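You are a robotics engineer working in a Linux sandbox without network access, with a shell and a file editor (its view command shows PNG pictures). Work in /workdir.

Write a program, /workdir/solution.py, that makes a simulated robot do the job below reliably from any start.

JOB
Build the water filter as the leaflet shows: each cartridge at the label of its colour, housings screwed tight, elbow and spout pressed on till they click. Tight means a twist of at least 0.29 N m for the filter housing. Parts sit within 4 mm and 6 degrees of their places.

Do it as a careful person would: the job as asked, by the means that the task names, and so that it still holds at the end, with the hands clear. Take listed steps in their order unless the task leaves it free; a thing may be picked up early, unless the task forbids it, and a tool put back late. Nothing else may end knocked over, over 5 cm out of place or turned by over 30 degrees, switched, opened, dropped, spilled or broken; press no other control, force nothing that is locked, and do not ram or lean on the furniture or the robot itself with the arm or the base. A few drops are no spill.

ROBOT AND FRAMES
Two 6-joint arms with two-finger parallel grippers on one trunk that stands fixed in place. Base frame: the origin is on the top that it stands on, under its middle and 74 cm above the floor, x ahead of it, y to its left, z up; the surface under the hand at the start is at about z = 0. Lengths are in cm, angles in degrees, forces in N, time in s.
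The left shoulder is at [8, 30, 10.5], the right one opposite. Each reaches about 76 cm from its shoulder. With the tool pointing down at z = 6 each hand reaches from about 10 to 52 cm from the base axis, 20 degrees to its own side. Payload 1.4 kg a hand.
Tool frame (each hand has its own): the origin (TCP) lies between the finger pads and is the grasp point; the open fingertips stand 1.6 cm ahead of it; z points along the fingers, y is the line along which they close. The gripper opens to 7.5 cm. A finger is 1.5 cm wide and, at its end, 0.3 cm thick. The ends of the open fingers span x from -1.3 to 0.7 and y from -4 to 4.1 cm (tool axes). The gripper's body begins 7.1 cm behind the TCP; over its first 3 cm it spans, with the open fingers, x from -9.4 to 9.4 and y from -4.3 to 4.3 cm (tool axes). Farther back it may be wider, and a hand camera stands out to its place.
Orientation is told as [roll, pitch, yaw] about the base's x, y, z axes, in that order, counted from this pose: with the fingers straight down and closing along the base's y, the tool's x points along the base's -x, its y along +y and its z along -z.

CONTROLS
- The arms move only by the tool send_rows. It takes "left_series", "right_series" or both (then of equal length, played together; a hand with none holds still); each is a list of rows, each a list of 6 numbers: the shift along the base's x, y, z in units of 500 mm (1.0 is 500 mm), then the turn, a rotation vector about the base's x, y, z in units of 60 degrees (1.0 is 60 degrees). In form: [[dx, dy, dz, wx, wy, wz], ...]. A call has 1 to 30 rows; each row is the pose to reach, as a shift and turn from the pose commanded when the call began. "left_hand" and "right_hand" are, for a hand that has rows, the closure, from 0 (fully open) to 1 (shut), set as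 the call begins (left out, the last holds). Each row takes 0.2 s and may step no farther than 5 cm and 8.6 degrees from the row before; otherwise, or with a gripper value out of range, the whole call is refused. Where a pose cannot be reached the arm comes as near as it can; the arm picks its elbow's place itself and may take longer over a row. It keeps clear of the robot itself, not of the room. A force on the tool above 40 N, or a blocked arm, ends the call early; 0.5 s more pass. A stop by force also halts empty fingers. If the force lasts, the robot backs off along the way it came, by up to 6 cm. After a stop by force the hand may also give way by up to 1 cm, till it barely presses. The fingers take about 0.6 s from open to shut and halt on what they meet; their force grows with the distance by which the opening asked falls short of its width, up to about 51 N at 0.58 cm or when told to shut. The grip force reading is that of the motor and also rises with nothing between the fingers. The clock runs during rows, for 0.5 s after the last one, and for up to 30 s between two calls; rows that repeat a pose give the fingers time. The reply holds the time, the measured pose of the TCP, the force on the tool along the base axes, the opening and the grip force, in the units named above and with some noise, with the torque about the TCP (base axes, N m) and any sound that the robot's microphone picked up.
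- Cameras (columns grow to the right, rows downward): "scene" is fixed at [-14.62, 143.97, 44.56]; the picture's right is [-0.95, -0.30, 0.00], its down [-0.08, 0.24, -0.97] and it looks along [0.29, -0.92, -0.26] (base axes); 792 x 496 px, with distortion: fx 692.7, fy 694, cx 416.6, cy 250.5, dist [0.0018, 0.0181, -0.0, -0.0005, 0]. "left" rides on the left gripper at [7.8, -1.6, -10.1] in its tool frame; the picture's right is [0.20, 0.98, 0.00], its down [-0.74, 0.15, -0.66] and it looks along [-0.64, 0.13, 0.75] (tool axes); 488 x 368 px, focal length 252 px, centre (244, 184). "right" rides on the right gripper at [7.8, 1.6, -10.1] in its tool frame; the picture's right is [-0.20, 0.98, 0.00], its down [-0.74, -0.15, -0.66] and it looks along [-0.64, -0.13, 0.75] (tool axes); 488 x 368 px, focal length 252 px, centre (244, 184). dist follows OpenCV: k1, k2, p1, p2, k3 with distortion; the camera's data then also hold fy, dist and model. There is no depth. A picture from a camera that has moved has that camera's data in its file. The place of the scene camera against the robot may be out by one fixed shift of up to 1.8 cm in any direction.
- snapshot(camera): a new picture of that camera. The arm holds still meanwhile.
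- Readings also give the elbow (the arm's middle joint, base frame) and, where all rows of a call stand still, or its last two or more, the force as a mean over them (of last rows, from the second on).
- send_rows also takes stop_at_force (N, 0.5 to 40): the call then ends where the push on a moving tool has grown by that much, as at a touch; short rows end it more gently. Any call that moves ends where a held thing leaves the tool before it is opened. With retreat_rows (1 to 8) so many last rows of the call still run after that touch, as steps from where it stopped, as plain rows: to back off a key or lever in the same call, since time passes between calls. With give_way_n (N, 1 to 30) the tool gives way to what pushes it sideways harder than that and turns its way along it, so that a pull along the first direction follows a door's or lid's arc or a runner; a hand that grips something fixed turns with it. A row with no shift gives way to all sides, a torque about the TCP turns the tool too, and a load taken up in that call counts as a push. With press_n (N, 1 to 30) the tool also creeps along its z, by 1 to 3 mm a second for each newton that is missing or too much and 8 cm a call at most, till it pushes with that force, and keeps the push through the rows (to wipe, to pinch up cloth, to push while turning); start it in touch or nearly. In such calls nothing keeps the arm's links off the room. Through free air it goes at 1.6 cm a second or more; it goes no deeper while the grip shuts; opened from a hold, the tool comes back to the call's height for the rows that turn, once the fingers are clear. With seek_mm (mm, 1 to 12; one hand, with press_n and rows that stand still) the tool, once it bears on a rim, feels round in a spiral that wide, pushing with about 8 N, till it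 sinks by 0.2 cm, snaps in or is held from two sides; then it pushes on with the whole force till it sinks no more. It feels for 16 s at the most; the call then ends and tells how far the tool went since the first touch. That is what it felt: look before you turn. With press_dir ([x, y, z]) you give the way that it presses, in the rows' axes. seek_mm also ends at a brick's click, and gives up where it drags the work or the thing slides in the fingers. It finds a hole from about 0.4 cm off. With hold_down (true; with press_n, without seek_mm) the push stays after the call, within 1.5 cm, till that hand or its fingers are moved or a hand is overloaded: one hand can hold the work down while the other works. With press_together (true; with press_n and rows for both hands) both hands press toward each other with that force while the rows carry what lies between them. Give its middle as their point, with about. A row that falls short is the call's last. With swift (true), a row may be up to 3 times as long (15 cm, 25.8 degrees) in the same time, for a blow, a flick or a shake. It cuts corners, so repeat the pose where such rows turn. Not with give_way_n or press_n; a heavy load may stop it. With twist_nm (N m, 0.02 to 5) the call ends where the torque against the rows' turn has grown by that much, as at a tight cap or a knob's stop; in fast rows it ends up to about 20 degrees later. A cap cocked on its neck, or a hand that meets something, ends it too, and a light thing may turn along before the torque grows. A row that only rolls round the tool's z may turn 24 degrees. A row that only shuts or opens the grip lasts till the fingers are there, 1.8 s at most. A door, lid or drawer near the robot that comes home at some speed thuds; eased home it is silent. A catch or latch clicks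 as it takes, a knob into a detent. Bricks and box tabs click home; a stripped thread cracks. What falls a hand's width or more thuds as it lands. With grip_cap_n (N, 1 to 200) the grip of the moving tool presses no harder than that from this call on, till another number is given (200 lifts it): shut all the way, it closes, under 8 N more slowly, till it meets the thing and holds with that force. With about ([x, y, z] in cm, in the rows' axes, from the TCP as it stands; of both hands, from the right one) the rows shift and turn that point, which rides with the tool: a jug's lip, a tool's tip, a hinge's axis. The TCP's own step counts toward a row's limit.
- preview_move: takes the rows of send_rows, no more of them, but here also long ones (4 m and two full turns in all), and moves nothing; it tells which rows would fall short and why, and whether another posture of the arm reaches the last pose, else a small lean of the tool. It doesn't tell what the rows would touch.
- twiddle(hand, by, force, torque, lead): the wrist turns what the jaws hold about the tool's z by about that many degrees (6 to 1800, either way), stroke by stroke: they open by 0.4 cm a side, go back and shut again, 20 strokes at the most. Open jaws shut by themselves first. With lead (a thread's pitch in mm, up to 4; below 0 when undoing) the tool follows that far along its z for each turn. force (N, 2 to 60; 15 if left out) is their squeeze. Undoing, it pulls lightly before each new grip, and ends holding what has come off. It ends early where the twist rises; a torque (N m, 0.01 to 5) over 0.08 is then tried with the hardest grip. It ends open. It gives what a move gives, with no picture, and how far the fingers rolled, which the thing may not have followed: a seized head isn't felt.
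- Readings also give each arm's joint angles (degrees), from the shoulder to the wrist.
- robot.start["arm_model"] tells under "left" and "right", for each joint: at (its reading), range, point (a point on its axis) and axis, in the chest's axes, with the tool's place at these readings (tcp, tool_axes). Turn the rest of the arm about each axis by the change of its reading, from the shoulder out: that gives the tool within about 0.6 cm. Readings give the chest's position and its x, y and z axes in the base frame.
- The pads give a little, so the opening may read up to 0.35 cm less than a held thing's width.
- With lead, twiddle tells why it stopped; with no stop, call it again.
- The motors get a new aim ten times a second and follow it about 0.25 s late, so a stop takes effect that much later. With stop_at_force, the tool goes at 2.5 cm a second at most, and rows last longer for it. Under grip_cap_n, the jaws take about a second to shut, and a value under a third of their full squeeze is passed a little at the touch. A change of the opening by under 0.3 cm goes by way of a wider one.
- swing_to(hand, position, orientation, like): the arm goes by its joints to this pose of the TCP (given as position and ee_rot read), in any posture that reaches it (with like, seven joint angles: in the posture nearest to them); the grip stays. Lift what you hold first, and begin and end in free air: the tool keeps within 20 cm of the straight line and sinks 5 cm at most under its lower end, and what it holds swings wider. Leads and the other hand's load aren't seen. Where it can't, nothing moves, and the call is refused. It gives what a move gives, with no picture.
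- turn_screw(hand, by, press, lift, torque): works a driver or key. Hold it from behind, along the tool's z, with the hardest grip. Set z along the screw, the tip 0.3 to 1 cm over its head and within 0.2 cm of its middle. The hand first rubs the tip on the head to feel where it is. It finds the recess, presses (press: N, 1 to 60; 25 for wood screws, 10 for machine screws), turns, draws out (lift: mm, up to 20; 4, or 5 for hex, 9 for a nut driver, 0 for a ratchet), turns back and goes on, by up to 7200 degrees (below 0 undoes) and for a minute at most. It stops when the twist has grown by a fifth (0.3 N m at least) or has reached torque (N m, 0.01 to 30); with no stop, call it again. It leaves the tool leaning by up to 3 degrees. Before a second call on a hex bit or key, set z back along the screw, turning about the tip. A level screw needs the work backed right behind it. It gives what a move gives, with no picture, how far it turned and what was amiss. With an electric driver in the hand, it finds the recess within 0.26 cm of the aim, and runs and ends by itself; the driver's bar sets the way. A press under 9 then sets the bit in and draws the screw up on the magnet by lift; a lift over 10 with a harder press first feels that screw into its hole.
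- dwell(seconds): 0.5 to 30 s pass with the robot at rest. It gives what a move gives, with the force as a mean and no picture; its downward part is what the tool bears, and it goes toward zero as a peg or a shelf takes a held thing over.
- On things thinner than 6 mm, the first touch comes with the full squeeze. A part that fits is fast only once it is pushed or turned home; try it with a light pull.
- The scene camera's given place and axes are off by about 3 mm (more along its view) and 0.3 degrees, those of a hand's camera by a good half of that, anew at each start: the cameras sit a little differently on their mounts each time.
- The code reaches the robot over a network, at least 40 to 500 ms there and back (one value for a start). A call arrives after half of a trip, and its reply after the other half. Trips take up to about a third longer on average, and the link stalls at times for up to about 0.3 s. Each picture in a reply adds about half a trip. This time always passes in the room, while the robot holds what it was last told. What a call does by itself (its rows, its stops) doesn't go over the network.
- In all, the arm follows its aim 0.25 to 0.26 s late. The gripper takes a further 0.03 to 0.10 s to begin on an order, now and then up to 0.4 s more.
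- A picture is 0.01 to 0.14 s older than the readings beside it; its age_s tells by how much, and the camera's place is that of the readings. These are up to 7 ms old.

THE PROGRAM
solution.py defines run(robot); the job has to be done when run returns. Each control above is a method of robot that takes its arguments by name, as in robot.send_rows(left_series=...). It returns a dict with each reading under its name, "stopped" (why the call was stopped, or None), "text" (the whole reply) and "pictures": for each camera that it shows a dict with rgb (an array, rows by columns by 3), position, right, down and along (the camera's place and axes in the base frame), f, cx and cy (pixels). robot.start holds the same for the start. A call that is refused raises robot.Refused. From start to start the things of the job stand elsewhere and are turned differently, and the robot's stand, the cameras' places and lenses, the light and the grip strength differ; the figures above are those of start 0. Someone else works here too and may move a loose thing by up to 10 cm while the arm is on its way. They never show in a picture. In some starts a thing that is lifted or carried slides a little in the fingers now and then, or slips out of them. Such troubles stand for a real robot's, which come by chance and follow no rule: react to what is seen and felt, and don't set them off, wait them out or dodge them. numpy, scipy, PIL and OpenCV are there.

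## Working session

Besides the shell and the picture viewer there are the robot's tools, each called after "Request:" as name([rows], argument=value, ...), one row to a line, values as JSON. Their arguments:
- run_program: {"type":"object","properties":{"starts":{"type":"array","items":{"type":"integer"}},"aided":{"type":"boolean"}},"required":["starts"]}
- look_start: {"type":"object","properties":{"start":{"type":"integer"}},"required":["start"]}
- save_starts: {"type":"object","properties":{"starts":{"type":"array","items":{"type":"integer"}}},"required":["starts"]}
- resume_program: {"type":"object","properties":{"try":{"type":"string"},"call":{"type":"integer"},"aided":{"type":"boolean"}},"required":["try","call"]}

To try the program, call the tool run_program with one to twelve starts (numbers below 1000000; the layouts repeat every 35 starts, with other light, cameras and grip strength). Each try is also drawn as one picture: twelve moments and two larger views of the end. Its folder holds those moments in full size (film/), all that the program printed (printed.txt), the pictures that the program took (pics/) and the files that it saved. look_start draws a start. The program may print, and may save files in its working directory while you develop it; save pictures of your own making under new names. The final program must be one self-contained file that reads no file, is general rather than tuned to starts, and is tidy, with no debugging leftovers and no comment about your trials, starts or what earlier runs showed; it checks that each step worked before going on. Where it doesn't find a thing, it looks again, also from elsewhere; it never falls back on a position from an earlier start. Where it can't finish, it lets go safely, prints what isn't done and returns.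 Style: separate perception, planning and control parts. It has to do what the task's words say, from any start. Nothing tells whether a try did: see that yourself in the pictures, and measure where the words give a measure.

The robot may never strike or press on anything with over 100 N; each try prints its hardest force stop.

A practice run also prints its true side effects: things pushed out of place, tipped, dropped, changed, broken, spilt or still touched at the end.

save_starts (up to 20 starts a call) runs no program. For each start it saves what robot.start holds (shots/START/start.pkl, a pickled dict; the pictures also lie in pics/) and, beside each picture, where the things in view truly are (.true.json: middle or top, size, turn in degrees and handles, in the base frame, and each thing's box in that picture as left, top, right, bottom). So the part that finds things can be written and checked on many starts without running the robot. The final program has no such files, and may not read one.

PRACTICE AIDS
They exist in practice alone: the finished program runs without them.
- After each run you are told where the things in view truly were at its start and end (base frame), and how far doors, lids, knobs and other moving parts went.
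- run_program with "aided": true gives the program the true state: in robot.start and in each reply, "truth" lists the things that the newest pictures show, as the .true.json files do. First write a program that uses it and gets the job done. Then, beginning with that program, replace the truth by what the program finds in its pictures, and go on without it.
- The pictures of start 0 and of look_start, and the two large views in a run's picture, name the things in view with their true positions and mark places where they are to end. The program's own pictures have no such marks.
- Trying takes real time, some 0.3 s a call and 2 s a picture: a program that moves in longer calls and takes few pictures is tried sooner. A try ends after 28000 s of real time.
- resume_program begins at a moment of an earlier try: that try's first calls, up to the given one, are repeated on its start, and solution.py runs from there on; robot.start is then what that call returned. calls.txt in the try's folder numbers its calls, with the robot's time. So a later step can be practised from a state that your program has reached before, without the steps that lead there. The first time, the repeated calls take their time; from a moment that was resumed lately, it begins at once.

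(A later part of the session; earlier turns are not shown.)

View /workdir/v/a.png

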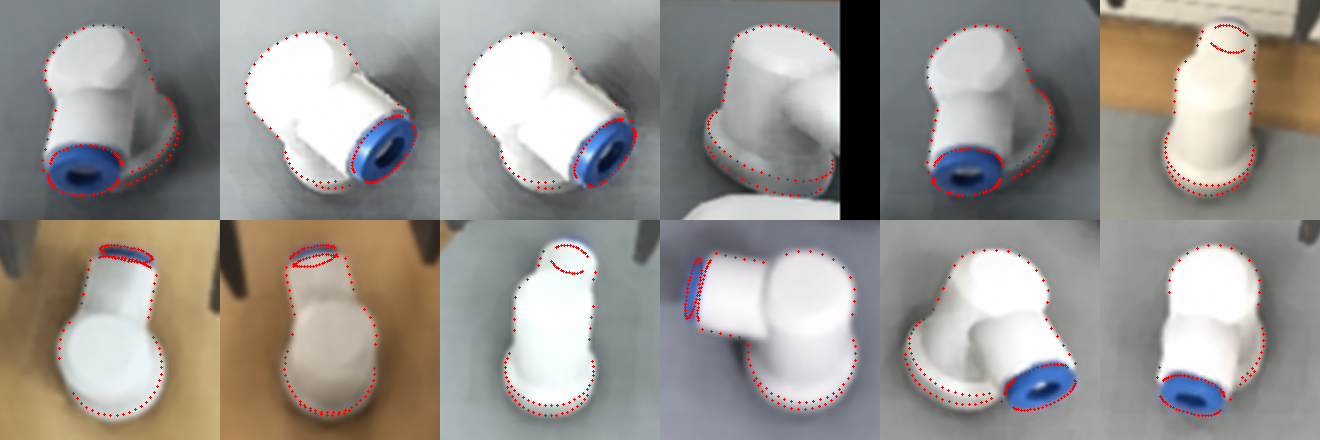

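```bash
cd /workdir && wc -l src/*.py && cat src/h_plan.py
```

```text
   199 src/a_geometry.py
   193 src/b_arm.py
    86 src/c2_atlas.py
   305 src/c_vision.py
   173 src/d_parts.py
   173 src/e_world.py
    72 src/f_detect.py
   256 src/g2_find.py
   146 src/g_track.py
   449 src/h_plan.py
   149 src/i_control.py
   345 src/j_task.py
  2546 total
from g2_find import *
# ======================================================================================
# Planning
# ======================================================================================

PARKED = np.array([0.0, -45.0, 100.0, 5.0, 0.0, 0.0])
LIFT = 2.5  # a part is raised and lowered straight by so much
HOVER = 2.0  # and brought to so far above where it begins to slide on


@dataclass(eq=False)
class Grasp:
    pose: np.ndarray  # of the tool, in the part's frame
    width: float
    cost: float
    exact: bool = True  # fit to mount the part, not only to put it elsewhere
    drop: float = 0.0  # fingertips that reach below the part have to let it go so far above its seat
    standoff: float = 5.0  # the fingers come in along their own direction from so far away

    @property
    def opening(self):
        return min(self.width + 1.6, FULL_OPENING - 0.1)


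def pinch(height, tilt, pad, azimuth=0.0, aside=(0.0, 0.0)):
    """The tool pose that puts a point between the pads (tool x, z) on the part's axis, the tool leaning by 'tilt'."""
    return shift([*aside, height]) @ turn(Z, azimuth) @ turn(Y, -tilt) @ DOWN @ shift([-pad[0], 0, -pad[1]])


def tip_grasps(width, middle, lowest, tilts, cost=0.0):
    """Grasps of a flat part at height 'middle', in which the fingertips reach down to 'lowest'."""
    grasps = []
    for tilt in tilts:
        beyond = (middle - lowest - 0.3 * np.sin(np.radians(abs(tilt)))) / np.cos(np.radians(tilt))
        pad = (0.35 * np.sign(tilt), 1.6 - beyond)
        grasps.append(Grasp(pinch(middle, tilt, pad), width, cost + abs(tilt) / 15, drop=max(0.0, 0.1 - lowest)))
    return grasps


def barrel_grasps(kind, easy_tilt):
    """Grasps of a tall round part: near its top end and, to stand it up, from the side."""
    top, width = kind.height - 1.55, 2 * kind.radius
    grasps = [Grasp(pinch(top, tilt, (-0.3, 0.2)), width, tilt / easy_tilt + 3 * (tilt > 45))
              for tilt in (0, 12, 24, 35, 45, 57)]
    grasps += [Grasp(pinch(top + 0.6, tilt, (0.65, 0.7)), width, 6, exact=False, standoff=3.2)
               for tilt in (-10, -20, -30, -40)]
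    return grasps + [Grasp(pinch(height, way * tilt, (0, 0.6)), width, 4, exact=False)
                     for height, way, tilt in grid((top, kind.height * 0.62), (-1, 1), range(45, 121, 15))]


def elbow_grasps():
    across = [Grasp(pinch(2.35, tilt, (0, 0.6), azimuth), 1.9, abs(tilt) / 30)
              for tilt, azimuth in grid((-30, -20, -10, 0, 15, 30, 40), (0, 180))]
    return across + [Grasp(pinch(2.35, tilt, (0, 0.6), azimuth, (-0.68, 0)), 3.3, 3, exact=False)
                     for tilt, azimuth in grid((0, 15, 30, 45, 60), (-90, 90))]


def spout_grasps():
    neck = [Grasp(pinch(10.2, tilt, (-0.2, 0.2), azimuth, (0, -0.2)), 0.8, abs(tilt) / 30)
            for tilt, azimuth in grid((-45, -30, -15, 0, 15, 30, 45), (-90, 90))]
    riser = [Grasp(pinch(height, tilt, (0, 0.6), azimuth), 0.8, 4, standoff=3.5)
             for height, tilt in ((9.2, 25), (9.9, 56)) for azimuth in range(-150, -29, 20)]
    low = [Grasp(pinch(5.0, 58, (0, 0.7), azimuth), 0.8, 4, exact=False) for azimuth in range(-180, 1, 20)]
    return neck + riser + low


RING_TILTS = (0, 10, 20, 30, 40)
GRASPS = {SEAL: tip_grasps(5.8, 0.25, -0.4, RING_TILTS) + tip_grasps(5.8, 0.25, 0.02, RING_TILTS, 8),
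          WASHER: tip_grasps(2.8, 0.22, -0.4, RING_TILTS) + tip_grasps(2.8, 0.22, 0.02, RING_TILTS, 8),
          CAP: tip_grasps(4.6, 0.9, 0.25, range(-18, 46, 9)), HOUSING: barrel_grasps(HOUSING, 25),
          ELBOW: elbow_grasps(), SPOUT: spout_grasps(), **{kind: barrel_grasps(kind, 15) for kind in CARTRIDGES}}


@dataclass
class Holds:
    """For each arm and grasp: the cost of holding a thing at some place, and the best of its like poses there."""
    costs: np.ndarray
    poses: np.ndarray


@dataclass
class Move:
    """An arm, its grasp, and a thing's pose where it is taken and where it is left: in a step's seat, or loose."""
    thing: Thing
    arm: Arm
    grasp: Grasp
    source: np.ndarray
    target: np.ndarray
    cost: float
    step: Step = None


def joint_distance(a, b):
    return norm((a - b) * [1, 1, 0.8, 0.5, 0.5, 0.4])


def cheapest(moves):
    return min((move for move in moves if move and np.isfinite(move.cost)), key=lambda move: move.cost, default=None)


def alike(kind, pose):
    """The poses in which a part would look and serve the same."""
    if not kind.round:
        return pose[None]
    poses = pose @ turn(Z, np.arange(0, 360, 15) + heading(pose[2]))
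    if kind in CARTRIDGES and lying(pose):
        poses = np.vstack([poses, poses @ about(Z * kind.height / 2, turn(X, 180))])
    return poses


def ways(tools, standoff, rise):
    """For each tool pose: itself, and the poses on its way in and on its way up."""
    return np.stack([tools, tools @ shift(-Z * standoff / 2), tools @ shift(-Z * standoff),
                     shift(Z * rise / 2) @ tools, shift(Z * rise) @ tools], -3)


def trial_offsets(sight_line):
    """Sideways offsets at which to try a part, the likeliest first: a picture tells least along its line of sight."""
    lattice = grid(range(-7, 8), range(-3, 4)) @ (0.16 * np.array([[1, 0], [0.5, 0.87]]))
    return lattice[np.argsort(norm(lattice * [1, 2.1]))] @ turn(Z, heading(sight_line))[:2, :2].T


def screens(thing, eyes, points):
    """For each eye and each point: whether an upright thing stands between them."""
    rays, top = eyes[:, None] - points, thing.middle + Z * thing.kind.height / 2 - points
    nearest = np.sum((rays * top)[..., :2], -1) / np.sum(rays[..., :2] ** 2, -1)
    return norm((np.clip(nearest, 0, top[:, 2] / rays[..., 2])[..., None] * rays - top)[..., :2]) < thing.kind.radius


class Planner:
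    def __init__(self, world):
        self.world = world
        self.rng = np.random.default_rng(0)
        self.mishaps = {arm: [] for arm in world.arms}  # postures in which something went wrong

    # ---- What is clear and in reach ----

    def obstacles(self, arm, ignore=(), alone=False):
        """All that an arm must keep off; 'alone' counts on the other arm to be parked."""
        solids = self.world.furniture()
        for thing in self.world.things:
            if thing not in ignore and thing.host is not arm:
                solids += thing.solids()
        for other in self.world.arms:
            if other is not arm:
                joints = PARKED if alone else other.joints
                solids += other.solids(joints) + [block([-9.4, -6, -9], [1, 6, 1.6]).moved(other.tool(joints))]
        return solids

    def hand_balls(self, arm, opening):
        """The gripper and what it holds."""
        load = self.world.load(arm)
        clouds = [solid.moved(load.seat).cloud()[::3] for solid in load.kind.solids] if load else []
        return np.vstack([gripper_balls(opening)] + [np.insert(cloud, 3, 0.2, 1) for cloud in clouds])

    def gaps(self, arm, joints, hand, solids, far=3.0):
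        """For each posture and each ball of the arm: its distance from the nearest solid or guarded zone."""
        centres, radii = arm.balls(joints, hand)
        guarded = ball_gaps(*arm.balls(joints, hand, 0 * arm.errors), guarded_solids(arm, self.world.arms), far)
        guarded[:, 0] = arm.camera_gap(joints)
        return np.minimum(ball_gaps(centres, radii, solids, far), guarded), radii

    def room(self, arm, joints, hand, solids):
        """How far each posture keeps from all solids; minus infinity if it is out of reach."""
        return np.where(arm.slack(joints) > -3, self.gaps(arm, joints, hand, solids)[0].min(1), -np.inf)

    def posture_costs(self, arm, tools, hand, solids):
        """The cost of each series of tool poses (series x poses); infinite if one is out of reach or not clear."""
        costs = np.full(len(tools), np.inf)
        able = np.flatnonzero(arm.slack(arm.reach(tools[:, 0])) > 0)
        if len(able):
            joints = arm.reach(tools[able])
            fine = (arm.slack(joints).min(1) > 0) & (self.gaps(arm, joints[:, 0], hand, solids, 0.1)[0].min(1) > 0)
            able, joints = able[fine], joints[fine]
        if len(able):
            gaps, radii = self.gaps(arm, joints.reshape(-1, 6), hand, solids)
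            gaps = gaps.reshape(len(able), -1, len(radii)).min(1)
            tight = np.clip(1 - gaps / (0.3 + 0.5 * radii), 0, 1)[:, radii > 0.5].max(1)
            yaw, _, elbow, _, lean, roll = joints[:, 0].T
            stretch = np.maximum(0, 60 - elbow) / 20 + (roll / 110) ** 2 + (lean / 60) ** 2 + (yaw / 100) ** 6
< truncated lines 230-243 >
..., (thing, *ignore), alone=True)
            for width, opening in {(grasp.width, grasp.opening) for grasp in grasps}:
                chosen = np.array([[grasp.width == width] for grasp in grasps]) & (slant < 0.55)
                if chosen.any():
                    hand = np.vstack([gripper_balls(opening), gripper_balls(width * squeezed)])
                    own[chosen] = self.posture_costs(arm, tools[chosen], hand, solids) + 4 * slant[chosen]
        return Holds(costs.min(2), poses[costs.argmin(2)])

    # ---- Which thing goes where next, and by which grasp ----

    def link(self, thing, source, target, step=None):
        """The best move between two holds."""
        grasps = GRASPS[thing.kind]
        costs = source.costs + target.costs + [grasp.cost if grasp.exact or not step else np.inf for grasp in grasps]
        a, g = np.unravel_index(costs.argmin(), costs.shape)
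        return Move(thing, self.world.arms[a], grasps[g], source.poses[a, g], target.poses[a, g], costs[a, g], step)

    def shun(self, move):
        """From now on prefer other grasps to that of a move that went wrong."""
        pose = move.target if move.thing.host is move.arm else move.source
        self.mishaps[move.arm].append(move.arm.reach(pose @ move.grasp.pose))

    def at_source(self, thing, ignore=()):
        return self.holds(thing, thing.pose, ignore, leaving=False)

    def at_seat(self, thing, step, ignore=()):
        return self.holds(thing, self.world.manifold.pose @ step.seat, ignore, step.entry + HOVER)

    def next_move(self, steps):
        """A move that brings one of these steps nearer: straight to the seat, by a detour, or by making room."""
        pairs = [(thing, step) for step in steps for thing in self.world.loose(step.kind)]
        stray = next((thing for thing, _ in pairs if self.world.over_manifold(thing.middle)), None)
        if stray:
            pairs = [pair for pair in pairs if pair[0] is stray]
            steps = sorted(steps, key=lambda step: norm(place_of(self.world.manifold.pose @ step.seat) - stray.middle))
        sources = {thing: self.at_source(thing) for thing in dict(pairs)}
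        for step in steps:
            things = [thing for thing in sources if thing.kind is step.kind]
            seat = things and self.at_seat(things[0], step)
            move = cheapest(self.link(thing, sources[thing], seat, step) for thing in things)
            if move:
                return move
        for plan, (thing, step) in itertools.product((self.detour, self.clearing), pairs):
            move = plan(thing, step)
            if move:
                return move
        return None

    def free_spots(self, thing, radius, count, keep_off=()):
        """Places on even ground, clear of other things and in easy reach, where a thing can be put down."""
        world = self.world
        points = np.vstack([thing.middle * [1, 1, 0], grid(np.arange(14, 52, 2), np.arange(-64, 65, 2), [0])])
        ground = world.floor(points[:, None] + lathe([(radius + 1, 0), (radius / 2, 0)]))
        points[:, 2] = ground[:, 0]
        solids = [solid for other in world.things if other is not thing for solid in other.solids()]
        room = np.min([solid.distance(points + 2 * Z) for solid in (*solids, *world.fixtures(), *keep_off)], 0) - radius
        ranges = np.sort([norm((points - arm.base)[:, :2]) for arm in world.arms], 0)
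        costs = np.maximum(9 - room, 0) + np.abs(ranges[0] - 30) / 4 + ranges[1] / 15 + norm(points - thing.middle) / 20
        costs[(room < 2.5) | (np.ptp(ground, axis=1) > 0)] = np.inf
        spots = []
        while len(spots) < count and np.isfinite(costs.min()):
            spots.append(points[costs.argmin()])
            costs[norm(points - spots[-1]) < 9] = np.inf
        return spots

    def stops(self, thing, keep_off=()):
        """Batches of poses in which a thing could be put down on its way, the simplest first."""
        kind = thing.kind
        for spot in self.free_spots(thing, kind.radius, 8, keep_off):
            yield shift(spot) @ turn(Z, [0] if kind.round else np.arange(0, 360, 30))
        if lying(thing.pose):
            laid = shift(-thing.middle * [1, 1, 0] - Z * self.world.floor(thing.middle)) @ thing.pose
            for spot in self.free_spots(thing, kind.height / 2, 4, keep_off):
                yield shift(spot) @ turn(Z, np.arange(0, 180 if kind in CARTRIDGES else 360, 30)) @ laid

    def detour(self, thing, step, ignore=()):
        """The first move of the best way to a seat on which the thing may be put down and taken anew."""
        nodes = [self.at_source(thing, ignore), self.at_seat(thing, step, ignore)]
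        if any(np.isinf(node.costs).all() for node in nodes):
            return None
        for count, poses in enumerate(self.stops(thing)):
            nodes += [self.holds(thing, pose) for pose in poses]
            links = [[self.link(thing, a, b, step if b is nodes[1] else None) for b in nodes] for a in nodes]
            costs = np.array([[link.cost + 3 for link in row] for row in links])
            following = dijkstra(costs.T, indices=1, return_predecessors=True)[1][0]
            if following > 0 and count > 1:
                return links[0][following]
        return None

    def clearing(self, thing, step):
        """A move that takes another loose thing out of the way of this one."""
        others = sorted((other for other in self.world.loose() if other is not thing),
                        key=lambda other: norm(other.middle - thing.middle) - other.kind.height)
        for ignore in [[other] for other in others[:3]] + [others]:
            wish = self.detour(thing, step, ignore)
            if not wish:
                continue
            tools = ways(np.array([wish.source, wish.target]) @ wish.grasp.pose, wish.grasp.standoff, LIFT)
            joints, hand = wish.arm.reach(tools.reshape(-1, 4, 4)), gripper_balls(wish.grasp.opening)
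            needed = [post(4, 0, 20).moved(shift(point * [1, 1, 0]))
                      for point in carry(tools[:, 0], [[0, 0, 0], [8, 0, -14], [-5, 0, -18]]).reshape(-1, 3)]
            for other in ignore:
                if self.room(wish.arm, joints, hand, other.solids()).min() < 0:
                    source = self.at_source(other)
                    move = cheapest(self.link(other, source, self.holds(other, pose))
                                    for poses in self.stops(other, needed) for pose in poses)
                    if move:
                        return move
        return None

    def strokes(self, housing):
        """An arm, a grasp, the first and last angle of a long clockwise stroke round a housing, and one to come in at."""
        angles = np.arange(720, 0, -10.0)
        best = (np.inf,)
        for arm, grasp in itertools.product(self.world.arms, GRASPS[HOUSING]):
            if not grasp.exact:
                continue
            solids = self.obstacles(arm, [housing], alone=True)
            tools = housing.pose @ turn(Z, angles[:36]) @ grasp.pose
            heights = shift([0 * Z, 0.5 * Z, -Z]) @ tools[:, None]
            costs = self.posture_costs(arm, heights, gripper_balls(grasp.width + 1.2), solids)
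            doors = self.posture_costs(arm, tools[:, None] @ shift([-2 * Z, -4 * Z]), gripper_balls(7), solids)
            for length in range(3, 18):
                spans = np.lib.stride_tricks.sliding_window_view(np.tile([costs, doors], 2), length + 1, 1)
                means = spans[0].mean(1) + spans[1].min(1)
                first = means.argmin()
                cost = means[first] + grasp.cost + 50 / length
                if cost < best[0]:
                    best = (cost, arm, grasp, *angles[[first, first + length, first + spans[1, first].argmin()]])
        if np.isinf(best[0]):
            raise Setback("no hand can turn the housing")
        return best[1:]

    # ---- Ways through free air ----

    def lead_in(self, arm, tool, grasp):
        """The posture farthest back along the fingers from which the hand can come straight in."""
        joints = arm.reach(tool @ shift(-Z * np.linspace(grasp.standoff, 12, 8)[:, None]))
        joints = arm.within(joints[:max(1, leading(arm.slack(joints) > -3))])
        rooms = self.room(arm, joints, gripper_balls(grasp.opening), self.obstacles(arm))
        return joints[max(0, leading(rooms >= min(rooms[0] - 0.1, 1.5)) - 1)]

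    def route(self, arm, goal, opening):
        """Postures that lead the arm to a goal: up, across and down. A load is carried no higher than it has to be."""
        solids, hand = self.obstacles(arm), self.hand_balls(arm, opening)

        def room(joints):
            return self.room(arm, joints, hand, solids)

        def raised(joints, height):
            tool = arm.tool(joints)
            rise = min(height - carry(tool, hand[:, :3])[:, 2].min(), norm(place_of(arm.pose - arm.tool(goal))[:2]))
            if rise < 1:
                return joints[None]
            way = arm.reach(shift(np.linspace(0, rise, 9)[:, None] * Z) @ tool)
            way[1:, 3] = arm.within(way[1:], -1)[:, 3]
            rooms = room(way)
            return way[:max(1, leading(rooms >= min(rooms[0] - 0.1, 1.5)))]

        tries = [(9.5, 2.5, 0), (13, 2.5, 0)] if self.world.load(arm) else []
        for height, margin, count in tries + [(17, 2.5, 60), (17, 1.5, 120), (17, 0.6, 250)]:
            up, down = raised(arm.joints, height), raised(goal, height)[::-1]
            across = self.connect(arm, up[-1], down[0], room, margin, count)
            if across is not None:
                return np.vstack([up, across, down])
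        raise Setback("no clear way for the arm")

    def connect(self, arm, start, goal, room, margin, count):
        """The shortest chain of random postures from start to goal that keeps a margin, or None."""
        ends = np.array([start, goal])
        end_rooms, end_places = room(ends), place_of(arm.tool(ends))

        def free(joints):
            away = norm(place_of(arm.tool(joints))[:, None] - end_places)
            return room(joints) >= np.minimum(margin, (end_rooms - 0.3 + 0.06 * margin * away).min(1))

        if free(polyline(ends, 3.0)).all():
            return ends
        if not count:
            return None
        nodes = start + self.rng.uniform(-0.2, 1.2, (count, 1)).clip(0, 1) * (goal - start)
        nodes += self.rng.uniform(0.15, 1, (count, 1)) * self.rng.normal([0, -25, 5, 0, 0, 0], 20, (count, 6))
        nodes = arm.within(nodes.clip(Arm.LOW, Arm.HIGH))
        nodes = np.vstack([ends, nodes[free(nodes)]])
        lengths = joint_distance(nodes[:, None], nodes) + 3
        checked = set()
        while len(checked) < 2 * count:
            previous = dijkstra(lengths, indices=1, return_predecessors=True)[1]
            if previous[0] < 0:
                break
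            chain = [0]
            while chain[-1] != 1:
                chain.append(previous[chain[-1]])
            for edge in set(itertools.pairwise(chain)) - checked:
                checked.add(edge)
                if not free(polyline(nodes[list(edge)], 3.0)).all():
                    lengths[edge] = lengths[edge[::-1]] = np.inf
                    break
            else:
                return nodes[chain]
        return None

    # ---- Where to look from ----

    @staticmethod
    def visibility(view, joints, points, hidden=None):
        """How well the camera of a hand's view would show each point from each posture, from 0 to 1."""
        cameras = view.arm.tool(joints) @ view.arm.mount
        as_now = carry(view.pose @ inverse(cameras), points)
        return view.shows(view.project(as_now), hidden) * np.clip((62 - norm(as_now - view.eye)) / 30, 0, 1)

    def vantage(self, view, tool, wanted):
        """The posture nearest to a tool pose from which a share of the manifold shows past the load and the parts."""
        arm, manifold = view.arm, self.world.manifold
        changes = grid(range(-15, 16, 3), range(-15, 16, 3), (-8, -4, 0, 3, 6), (0, 15, 30))
        joints = arm.reach(shift(changes[:, :3]) @ tool @ turn(Y, changes[:, 3]))
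        able = (arm.slack(joints) > 0) | ~changes.any(1)
        changes, joints = changes[able], joints[able]
        points = carry(manifold.pose, grid(np.linspace(-16, 16, 17), (-5, -2, 2, 5), [0]))
        shown = self.visibility(view, joints, points, self.world.hidden_by_load(view))
        for thing in self.world.things:
            if thing.host is manifold:
                shown[screens(thing, place_of(arm.tool(joints) @ arm.mount), points)] = 0
        costs = norm(changes * [1, 1, 1, 0.4]) + 250 * wanted * np.maximum(0, wanted - shown.mean(1))
        hand, solids = self.hand_balls(arm, arm.opening), self.obstacles(arm)
        return next(joints[i] for i in np.argsort(costs)
                    if not changes[i].any() or self.room(arm, joints[[i]], hand, solids)[0] > 2)

    def lookouts(self, views, count, focus=None, earlier=()):
        """For the arm of each view, postures that add most to earlier views of the table, or of a focus on it."""
        points = carry(self.world.board.pose, grid(np.arange(-36, 34, 4), np.arange(-52, 59, 4), [2.5]))
        points = points[np.min([solid.distance(points) for solid in self.world.fixtures()], 0) > 1]
        if focus is None:
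            wanted = 1 / (1 + self.world.board.solids()[0].distance(points) / 10)
        else:
            wanted = np.exp(-(norm((points - focus)[:, :2]) / 14) ** 2)
        for view in earlier:
            wanted *= 1 - 0.6 * self.visibility(view, view.joints, points)
        postures = np.array([[yaw, shoulder, elbow, 84, lean, roll]
                             for yaw, lean, roll in grid(range(-84, 85, 14), (-20, 0, 20), range(-110, 111, 55))
                             for shoulder, elbow in ((-42, 120), (-25, 100), (-5, 85), (15, 62), (27, 50))])
        postures[:, 0] += self.rng.uniform(-5, 5)
        choices, chosen = {}, {view.arm: [] for view in views}
        for view in views:
            solids = self.obstacles(view.arm, alone=True)
            clear = view.arm.within(postures)
            clear = clear[self.room(view.arm, clear, gripper_balls(0), solids) > 2.5]
            choices[view.arm] = clear, self.visibility(view, clear, points) * self.rng.uniform(0.9, 1, (len(clear), 1))
        for _, (arm, (clear, quality)) in itertools.product(range(count), choices.items()):
            novelty = np.min([joint_distance(clear, other) / 50 for other in chosen[arm]] + [np.ones(len(clear))], 0)
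            best = np.argmax(quality @ wanted * novelty)
            chosen[arm].append(clear[best])
            wanted *= 1 - 0.6 * quality[best]
        return {arm: min(itertools.permutations(stops),
                         key=lambda order: joint_distance(np.array(order), [arm.joints, *order[:-1]]).sum())
                for arm, stops in chosen.items()}
```

```bash
cd /workdir && cat src/i_control.py
```

```text
from h_plan import *
# ======================================================================================
# Control
# ======================================================================================


class Driver:
    """Sends the arms along postures and keeps their readings."""

    FRICTION_LAG = np.array([0.18, 0.4, 0.42, 0.28, 0.28, 0.25])  # by how much each joint trails its command
    SCATTER = np.array([0.05, 0.05, 0.05, 0.2, 0.2, 0.2])  # how far from its aim the tool comes to rest by chance

    def __init__(self, robot, arms):
        self.robot = robot
        self.arms = arms
        self.reply = None
        self.sounds = []
        self.read(robot.start)
        for arm in arms:
            arm.home = arm.joints
        self.command = {arm: arm.read_pose(arm.joints) for arm in arms}
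        self.lag = {arm: np.zeros(6) for arm in arms}
        self.droop = {arm: np.zeros(6) for arm in arms}

    def listen(self, reply):
        self.sounds += [line for line in reply["text"].splitlines() if line.startswith("heard")]

    def heard(self, *words):
        return any(word in sound for word in words for sound in self.sounds)

    def read(self, reply):
        self.reply = reply
        self.listen(reply)
        for arm in self.arms:
            pose = shift(reply[f"{arm.side}_position"])
            pose[:3, :3] = Rotation.from_euler("xyz", reply[f"{arm.side}_ee_rot"], degrees=True).as_matrix()
            arm.joints = arm.read_joints(pose @ DOWN)
            arm.opening = reply[f"{arm.side}_width"]

    def picture(self, camera):
        reply = self.robot.snapshot(camera=camera)
        self.listen(reply)
        return reply["pictures"][camera]

    def torque(self, arm):
        return np.array(self.reply[f"{arm.side}_ft_torque"])

    def bears(self, arm):
        """Whether the tool rests on something."""
        return self.reply[f"{arm.side}_ft_force"][2] > 5.5

    def send(self, arm, poses, opening=None, **options):
        """One call that commands these poses. Tells why it stopped, or None."""
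        start = self.command[arm]
        if np.any(norm(step_of(inverse(start) @ poses[0]).reshape(2, 3)) > [4.8, 8.3]):
            poses = np.vstack([blend(start, poses[0], np.array([1, 2]) / 3), poses])
        rows = np.hstack([place_of(poses - start) / 50, turn_of(poses @ inverse(start)) / 60])
        options[f"{arm.side}_series"] = rows.round(6).tolist()
        if opening is not None:
            options[f"{arm.side}_hand"] = float(np.clip(1 - opening / FULL_OPENING, 0, 1))
        try:
            self.read(self.robot.send_rows(**options))
        except self.robot.Refused as refusal:
            raise Setback(f"a move was refused: {refusal}") from refusal
        self.command[arm] = poses[-1]
        if self.reply["stopped"] or "out of reach" in self.reply["text"]:
            self.command[arm] = arm.read_pose(arm.joints)
        return self.reply["stopped"]

    def send_joints(self, arm, joints, opening=None, **options):
        return self.send(arm, arm.read_pose(np.clip(joints, Arm.LOW - 1.7, Arm.HIGH + 1.7)), opening, **options)

    def stay(self, arm, opening=None, rows=3, **options):
        """Keep the arm where it is. Most of the lead that overcame its friction is taken back, or it would creep."""
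        joints = arm.read_joints(self.command[arm]) - 0.6 * self.lag[arm]
        self.lag[arm] *= 0.4
        return self.send_joints(arm, [joints] * rows, opening, **options)

    def grip(self, arm, force):
        """Shut the fingers with a force, and wait till they have come to rest."""
        self.stay(arm, 0.0, grip_cap_n=force)
        for _ in range(8):
            before = arm.opening
            self.send(arm, np.array([self.command[arm]] * 2), 0.0)
            if before - arm.opening < 0.15:
                break

    def lag_after(self, lag, change):
        full = self.FRICTION_LAG * np.sign(change)
        return full + (lag - full) * np.exp(-np.abs(change) / 0.15)

    def follow(self, arm, way, opening=None, pace=1.0, **options):
        """Go through postures, easing in and out, each joint commanded ahead by its lag and droop."""
        way = polyline(np.vstack([arm.joints, way]), 1.0)
        tools = arm.read_pose(way)
        effort = [norm(place_of(tools[1:] - tools[:-1])) / 4.0, np.abs(np.diff(way, axis=0)).max(1) / 8.0,
                  norm(turn_of(tools[1:] @ inverse(tools[:-1]))) / 7.0]
        effort = np.append(0, np.cumsum(np.max(effort, 0))) / pace
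        count = int(effort[-1] + min(3.0, 2 + effort[-1]))
        speeds = np.minimum(3, np.minimum(np.arange(count) + 1, count - np.arange(count)))
        rows = np.column_stack([np.interp(np.cumsum(speeds) / speeds.sum() * effort[-1], effort, j) for j in way.T])
        for chunk in np.array_split(rows, (count + 27) // 28):
            commands = []
            for row, change in zip(chunk, np.diff(chunk, axis=0, prepend=[arm.joints])):
                self.lag[arm] = self.lag_after(self.lag[arm], change)
                commands.append(row + self.lag[arm] + self.droop[arm])
            if self.send_joints(arm, commands, opening, **options):
                break
        return self.reply["stopped"]

    def travel(self, arm, way, opening=None, pace=1.0):
        """Follow postures through free air, and learn the arm's droop from where it comes to rest."""
        if self.follow(arm, way, opening, pace):
            raise Setback(f"the {arm.side} arm was {self.reply['stopped']}")
        if norm(place_of(arm.tool(way[-1]) - arm.pose)) > 2.5:
            raise Setback(f"the {arm.side} arm has met something")
        if self.bears(arm):
            return
        moved = arm.read_pose(arm.joints + np.eye(6))
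        slopes = step_of(inverse(arm.read_pose(arm.joints)) @ moved) / self.SCATTER
        miss = np.linalg.solve(slopes @ slopes.T + 4 * np.eye(6), slopes @ slopes.T @ (way[-1] - arm.joints))
        self.droop[arm] = np.clip(self.droop[arm] + miss * np.clip(np.abs(miss).max() / 2, 0.25, 0.8), -2.5, 2.5)

    @staticmethod
    def line(arm, goal):
        """The postures on the straight way to a tool pose."""
        way = arm.reach(blend(arm.pose, goal, np.linspace(0.1, 1, 10)))
        if arm.slack(way).min() < -6:
            raise Setback("a pose is out of reach")
        return arm.within(way, 1.2)

    def glide(self, arm, goal, opening=None, pace=0.5):
        self.travel(arm, self.line(arm, goal), opening, pace)

    def press(self, arm, goal, limit=15):
        """Go slowly toward a tool pose that may lie beyond a touch: the soft arm then presses."""
        return self.follow(arm, self.line(arm, goal), pace=0.3, stop_at_force=limit)

    def settle(self, arm, goal, tolerance, point=(0, 0, 0), tries=4):
        """Go to a tool pose, again and again till a point of the tool is within a tolerance; height counts half."""
        for _ in range(tries):
            if norm((carry(arm.pose, [point]) - carry(goal, [point]))[0] * [1, 1, 0.5]) < tolerance:
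                break
            self.glide(arm, goal, pace=0.35)

    def wind(self, arm, way, **options):
        """Go on from the present command by the changes of posture along a way, a row for each."""
        commands = arm.read_joints(self.command[arm]) + way - arm.joints
        return any(self.send_joints(arm, chunk, **options) for chunk in np.array_split(commands, len(way) // 29 + 1))
```

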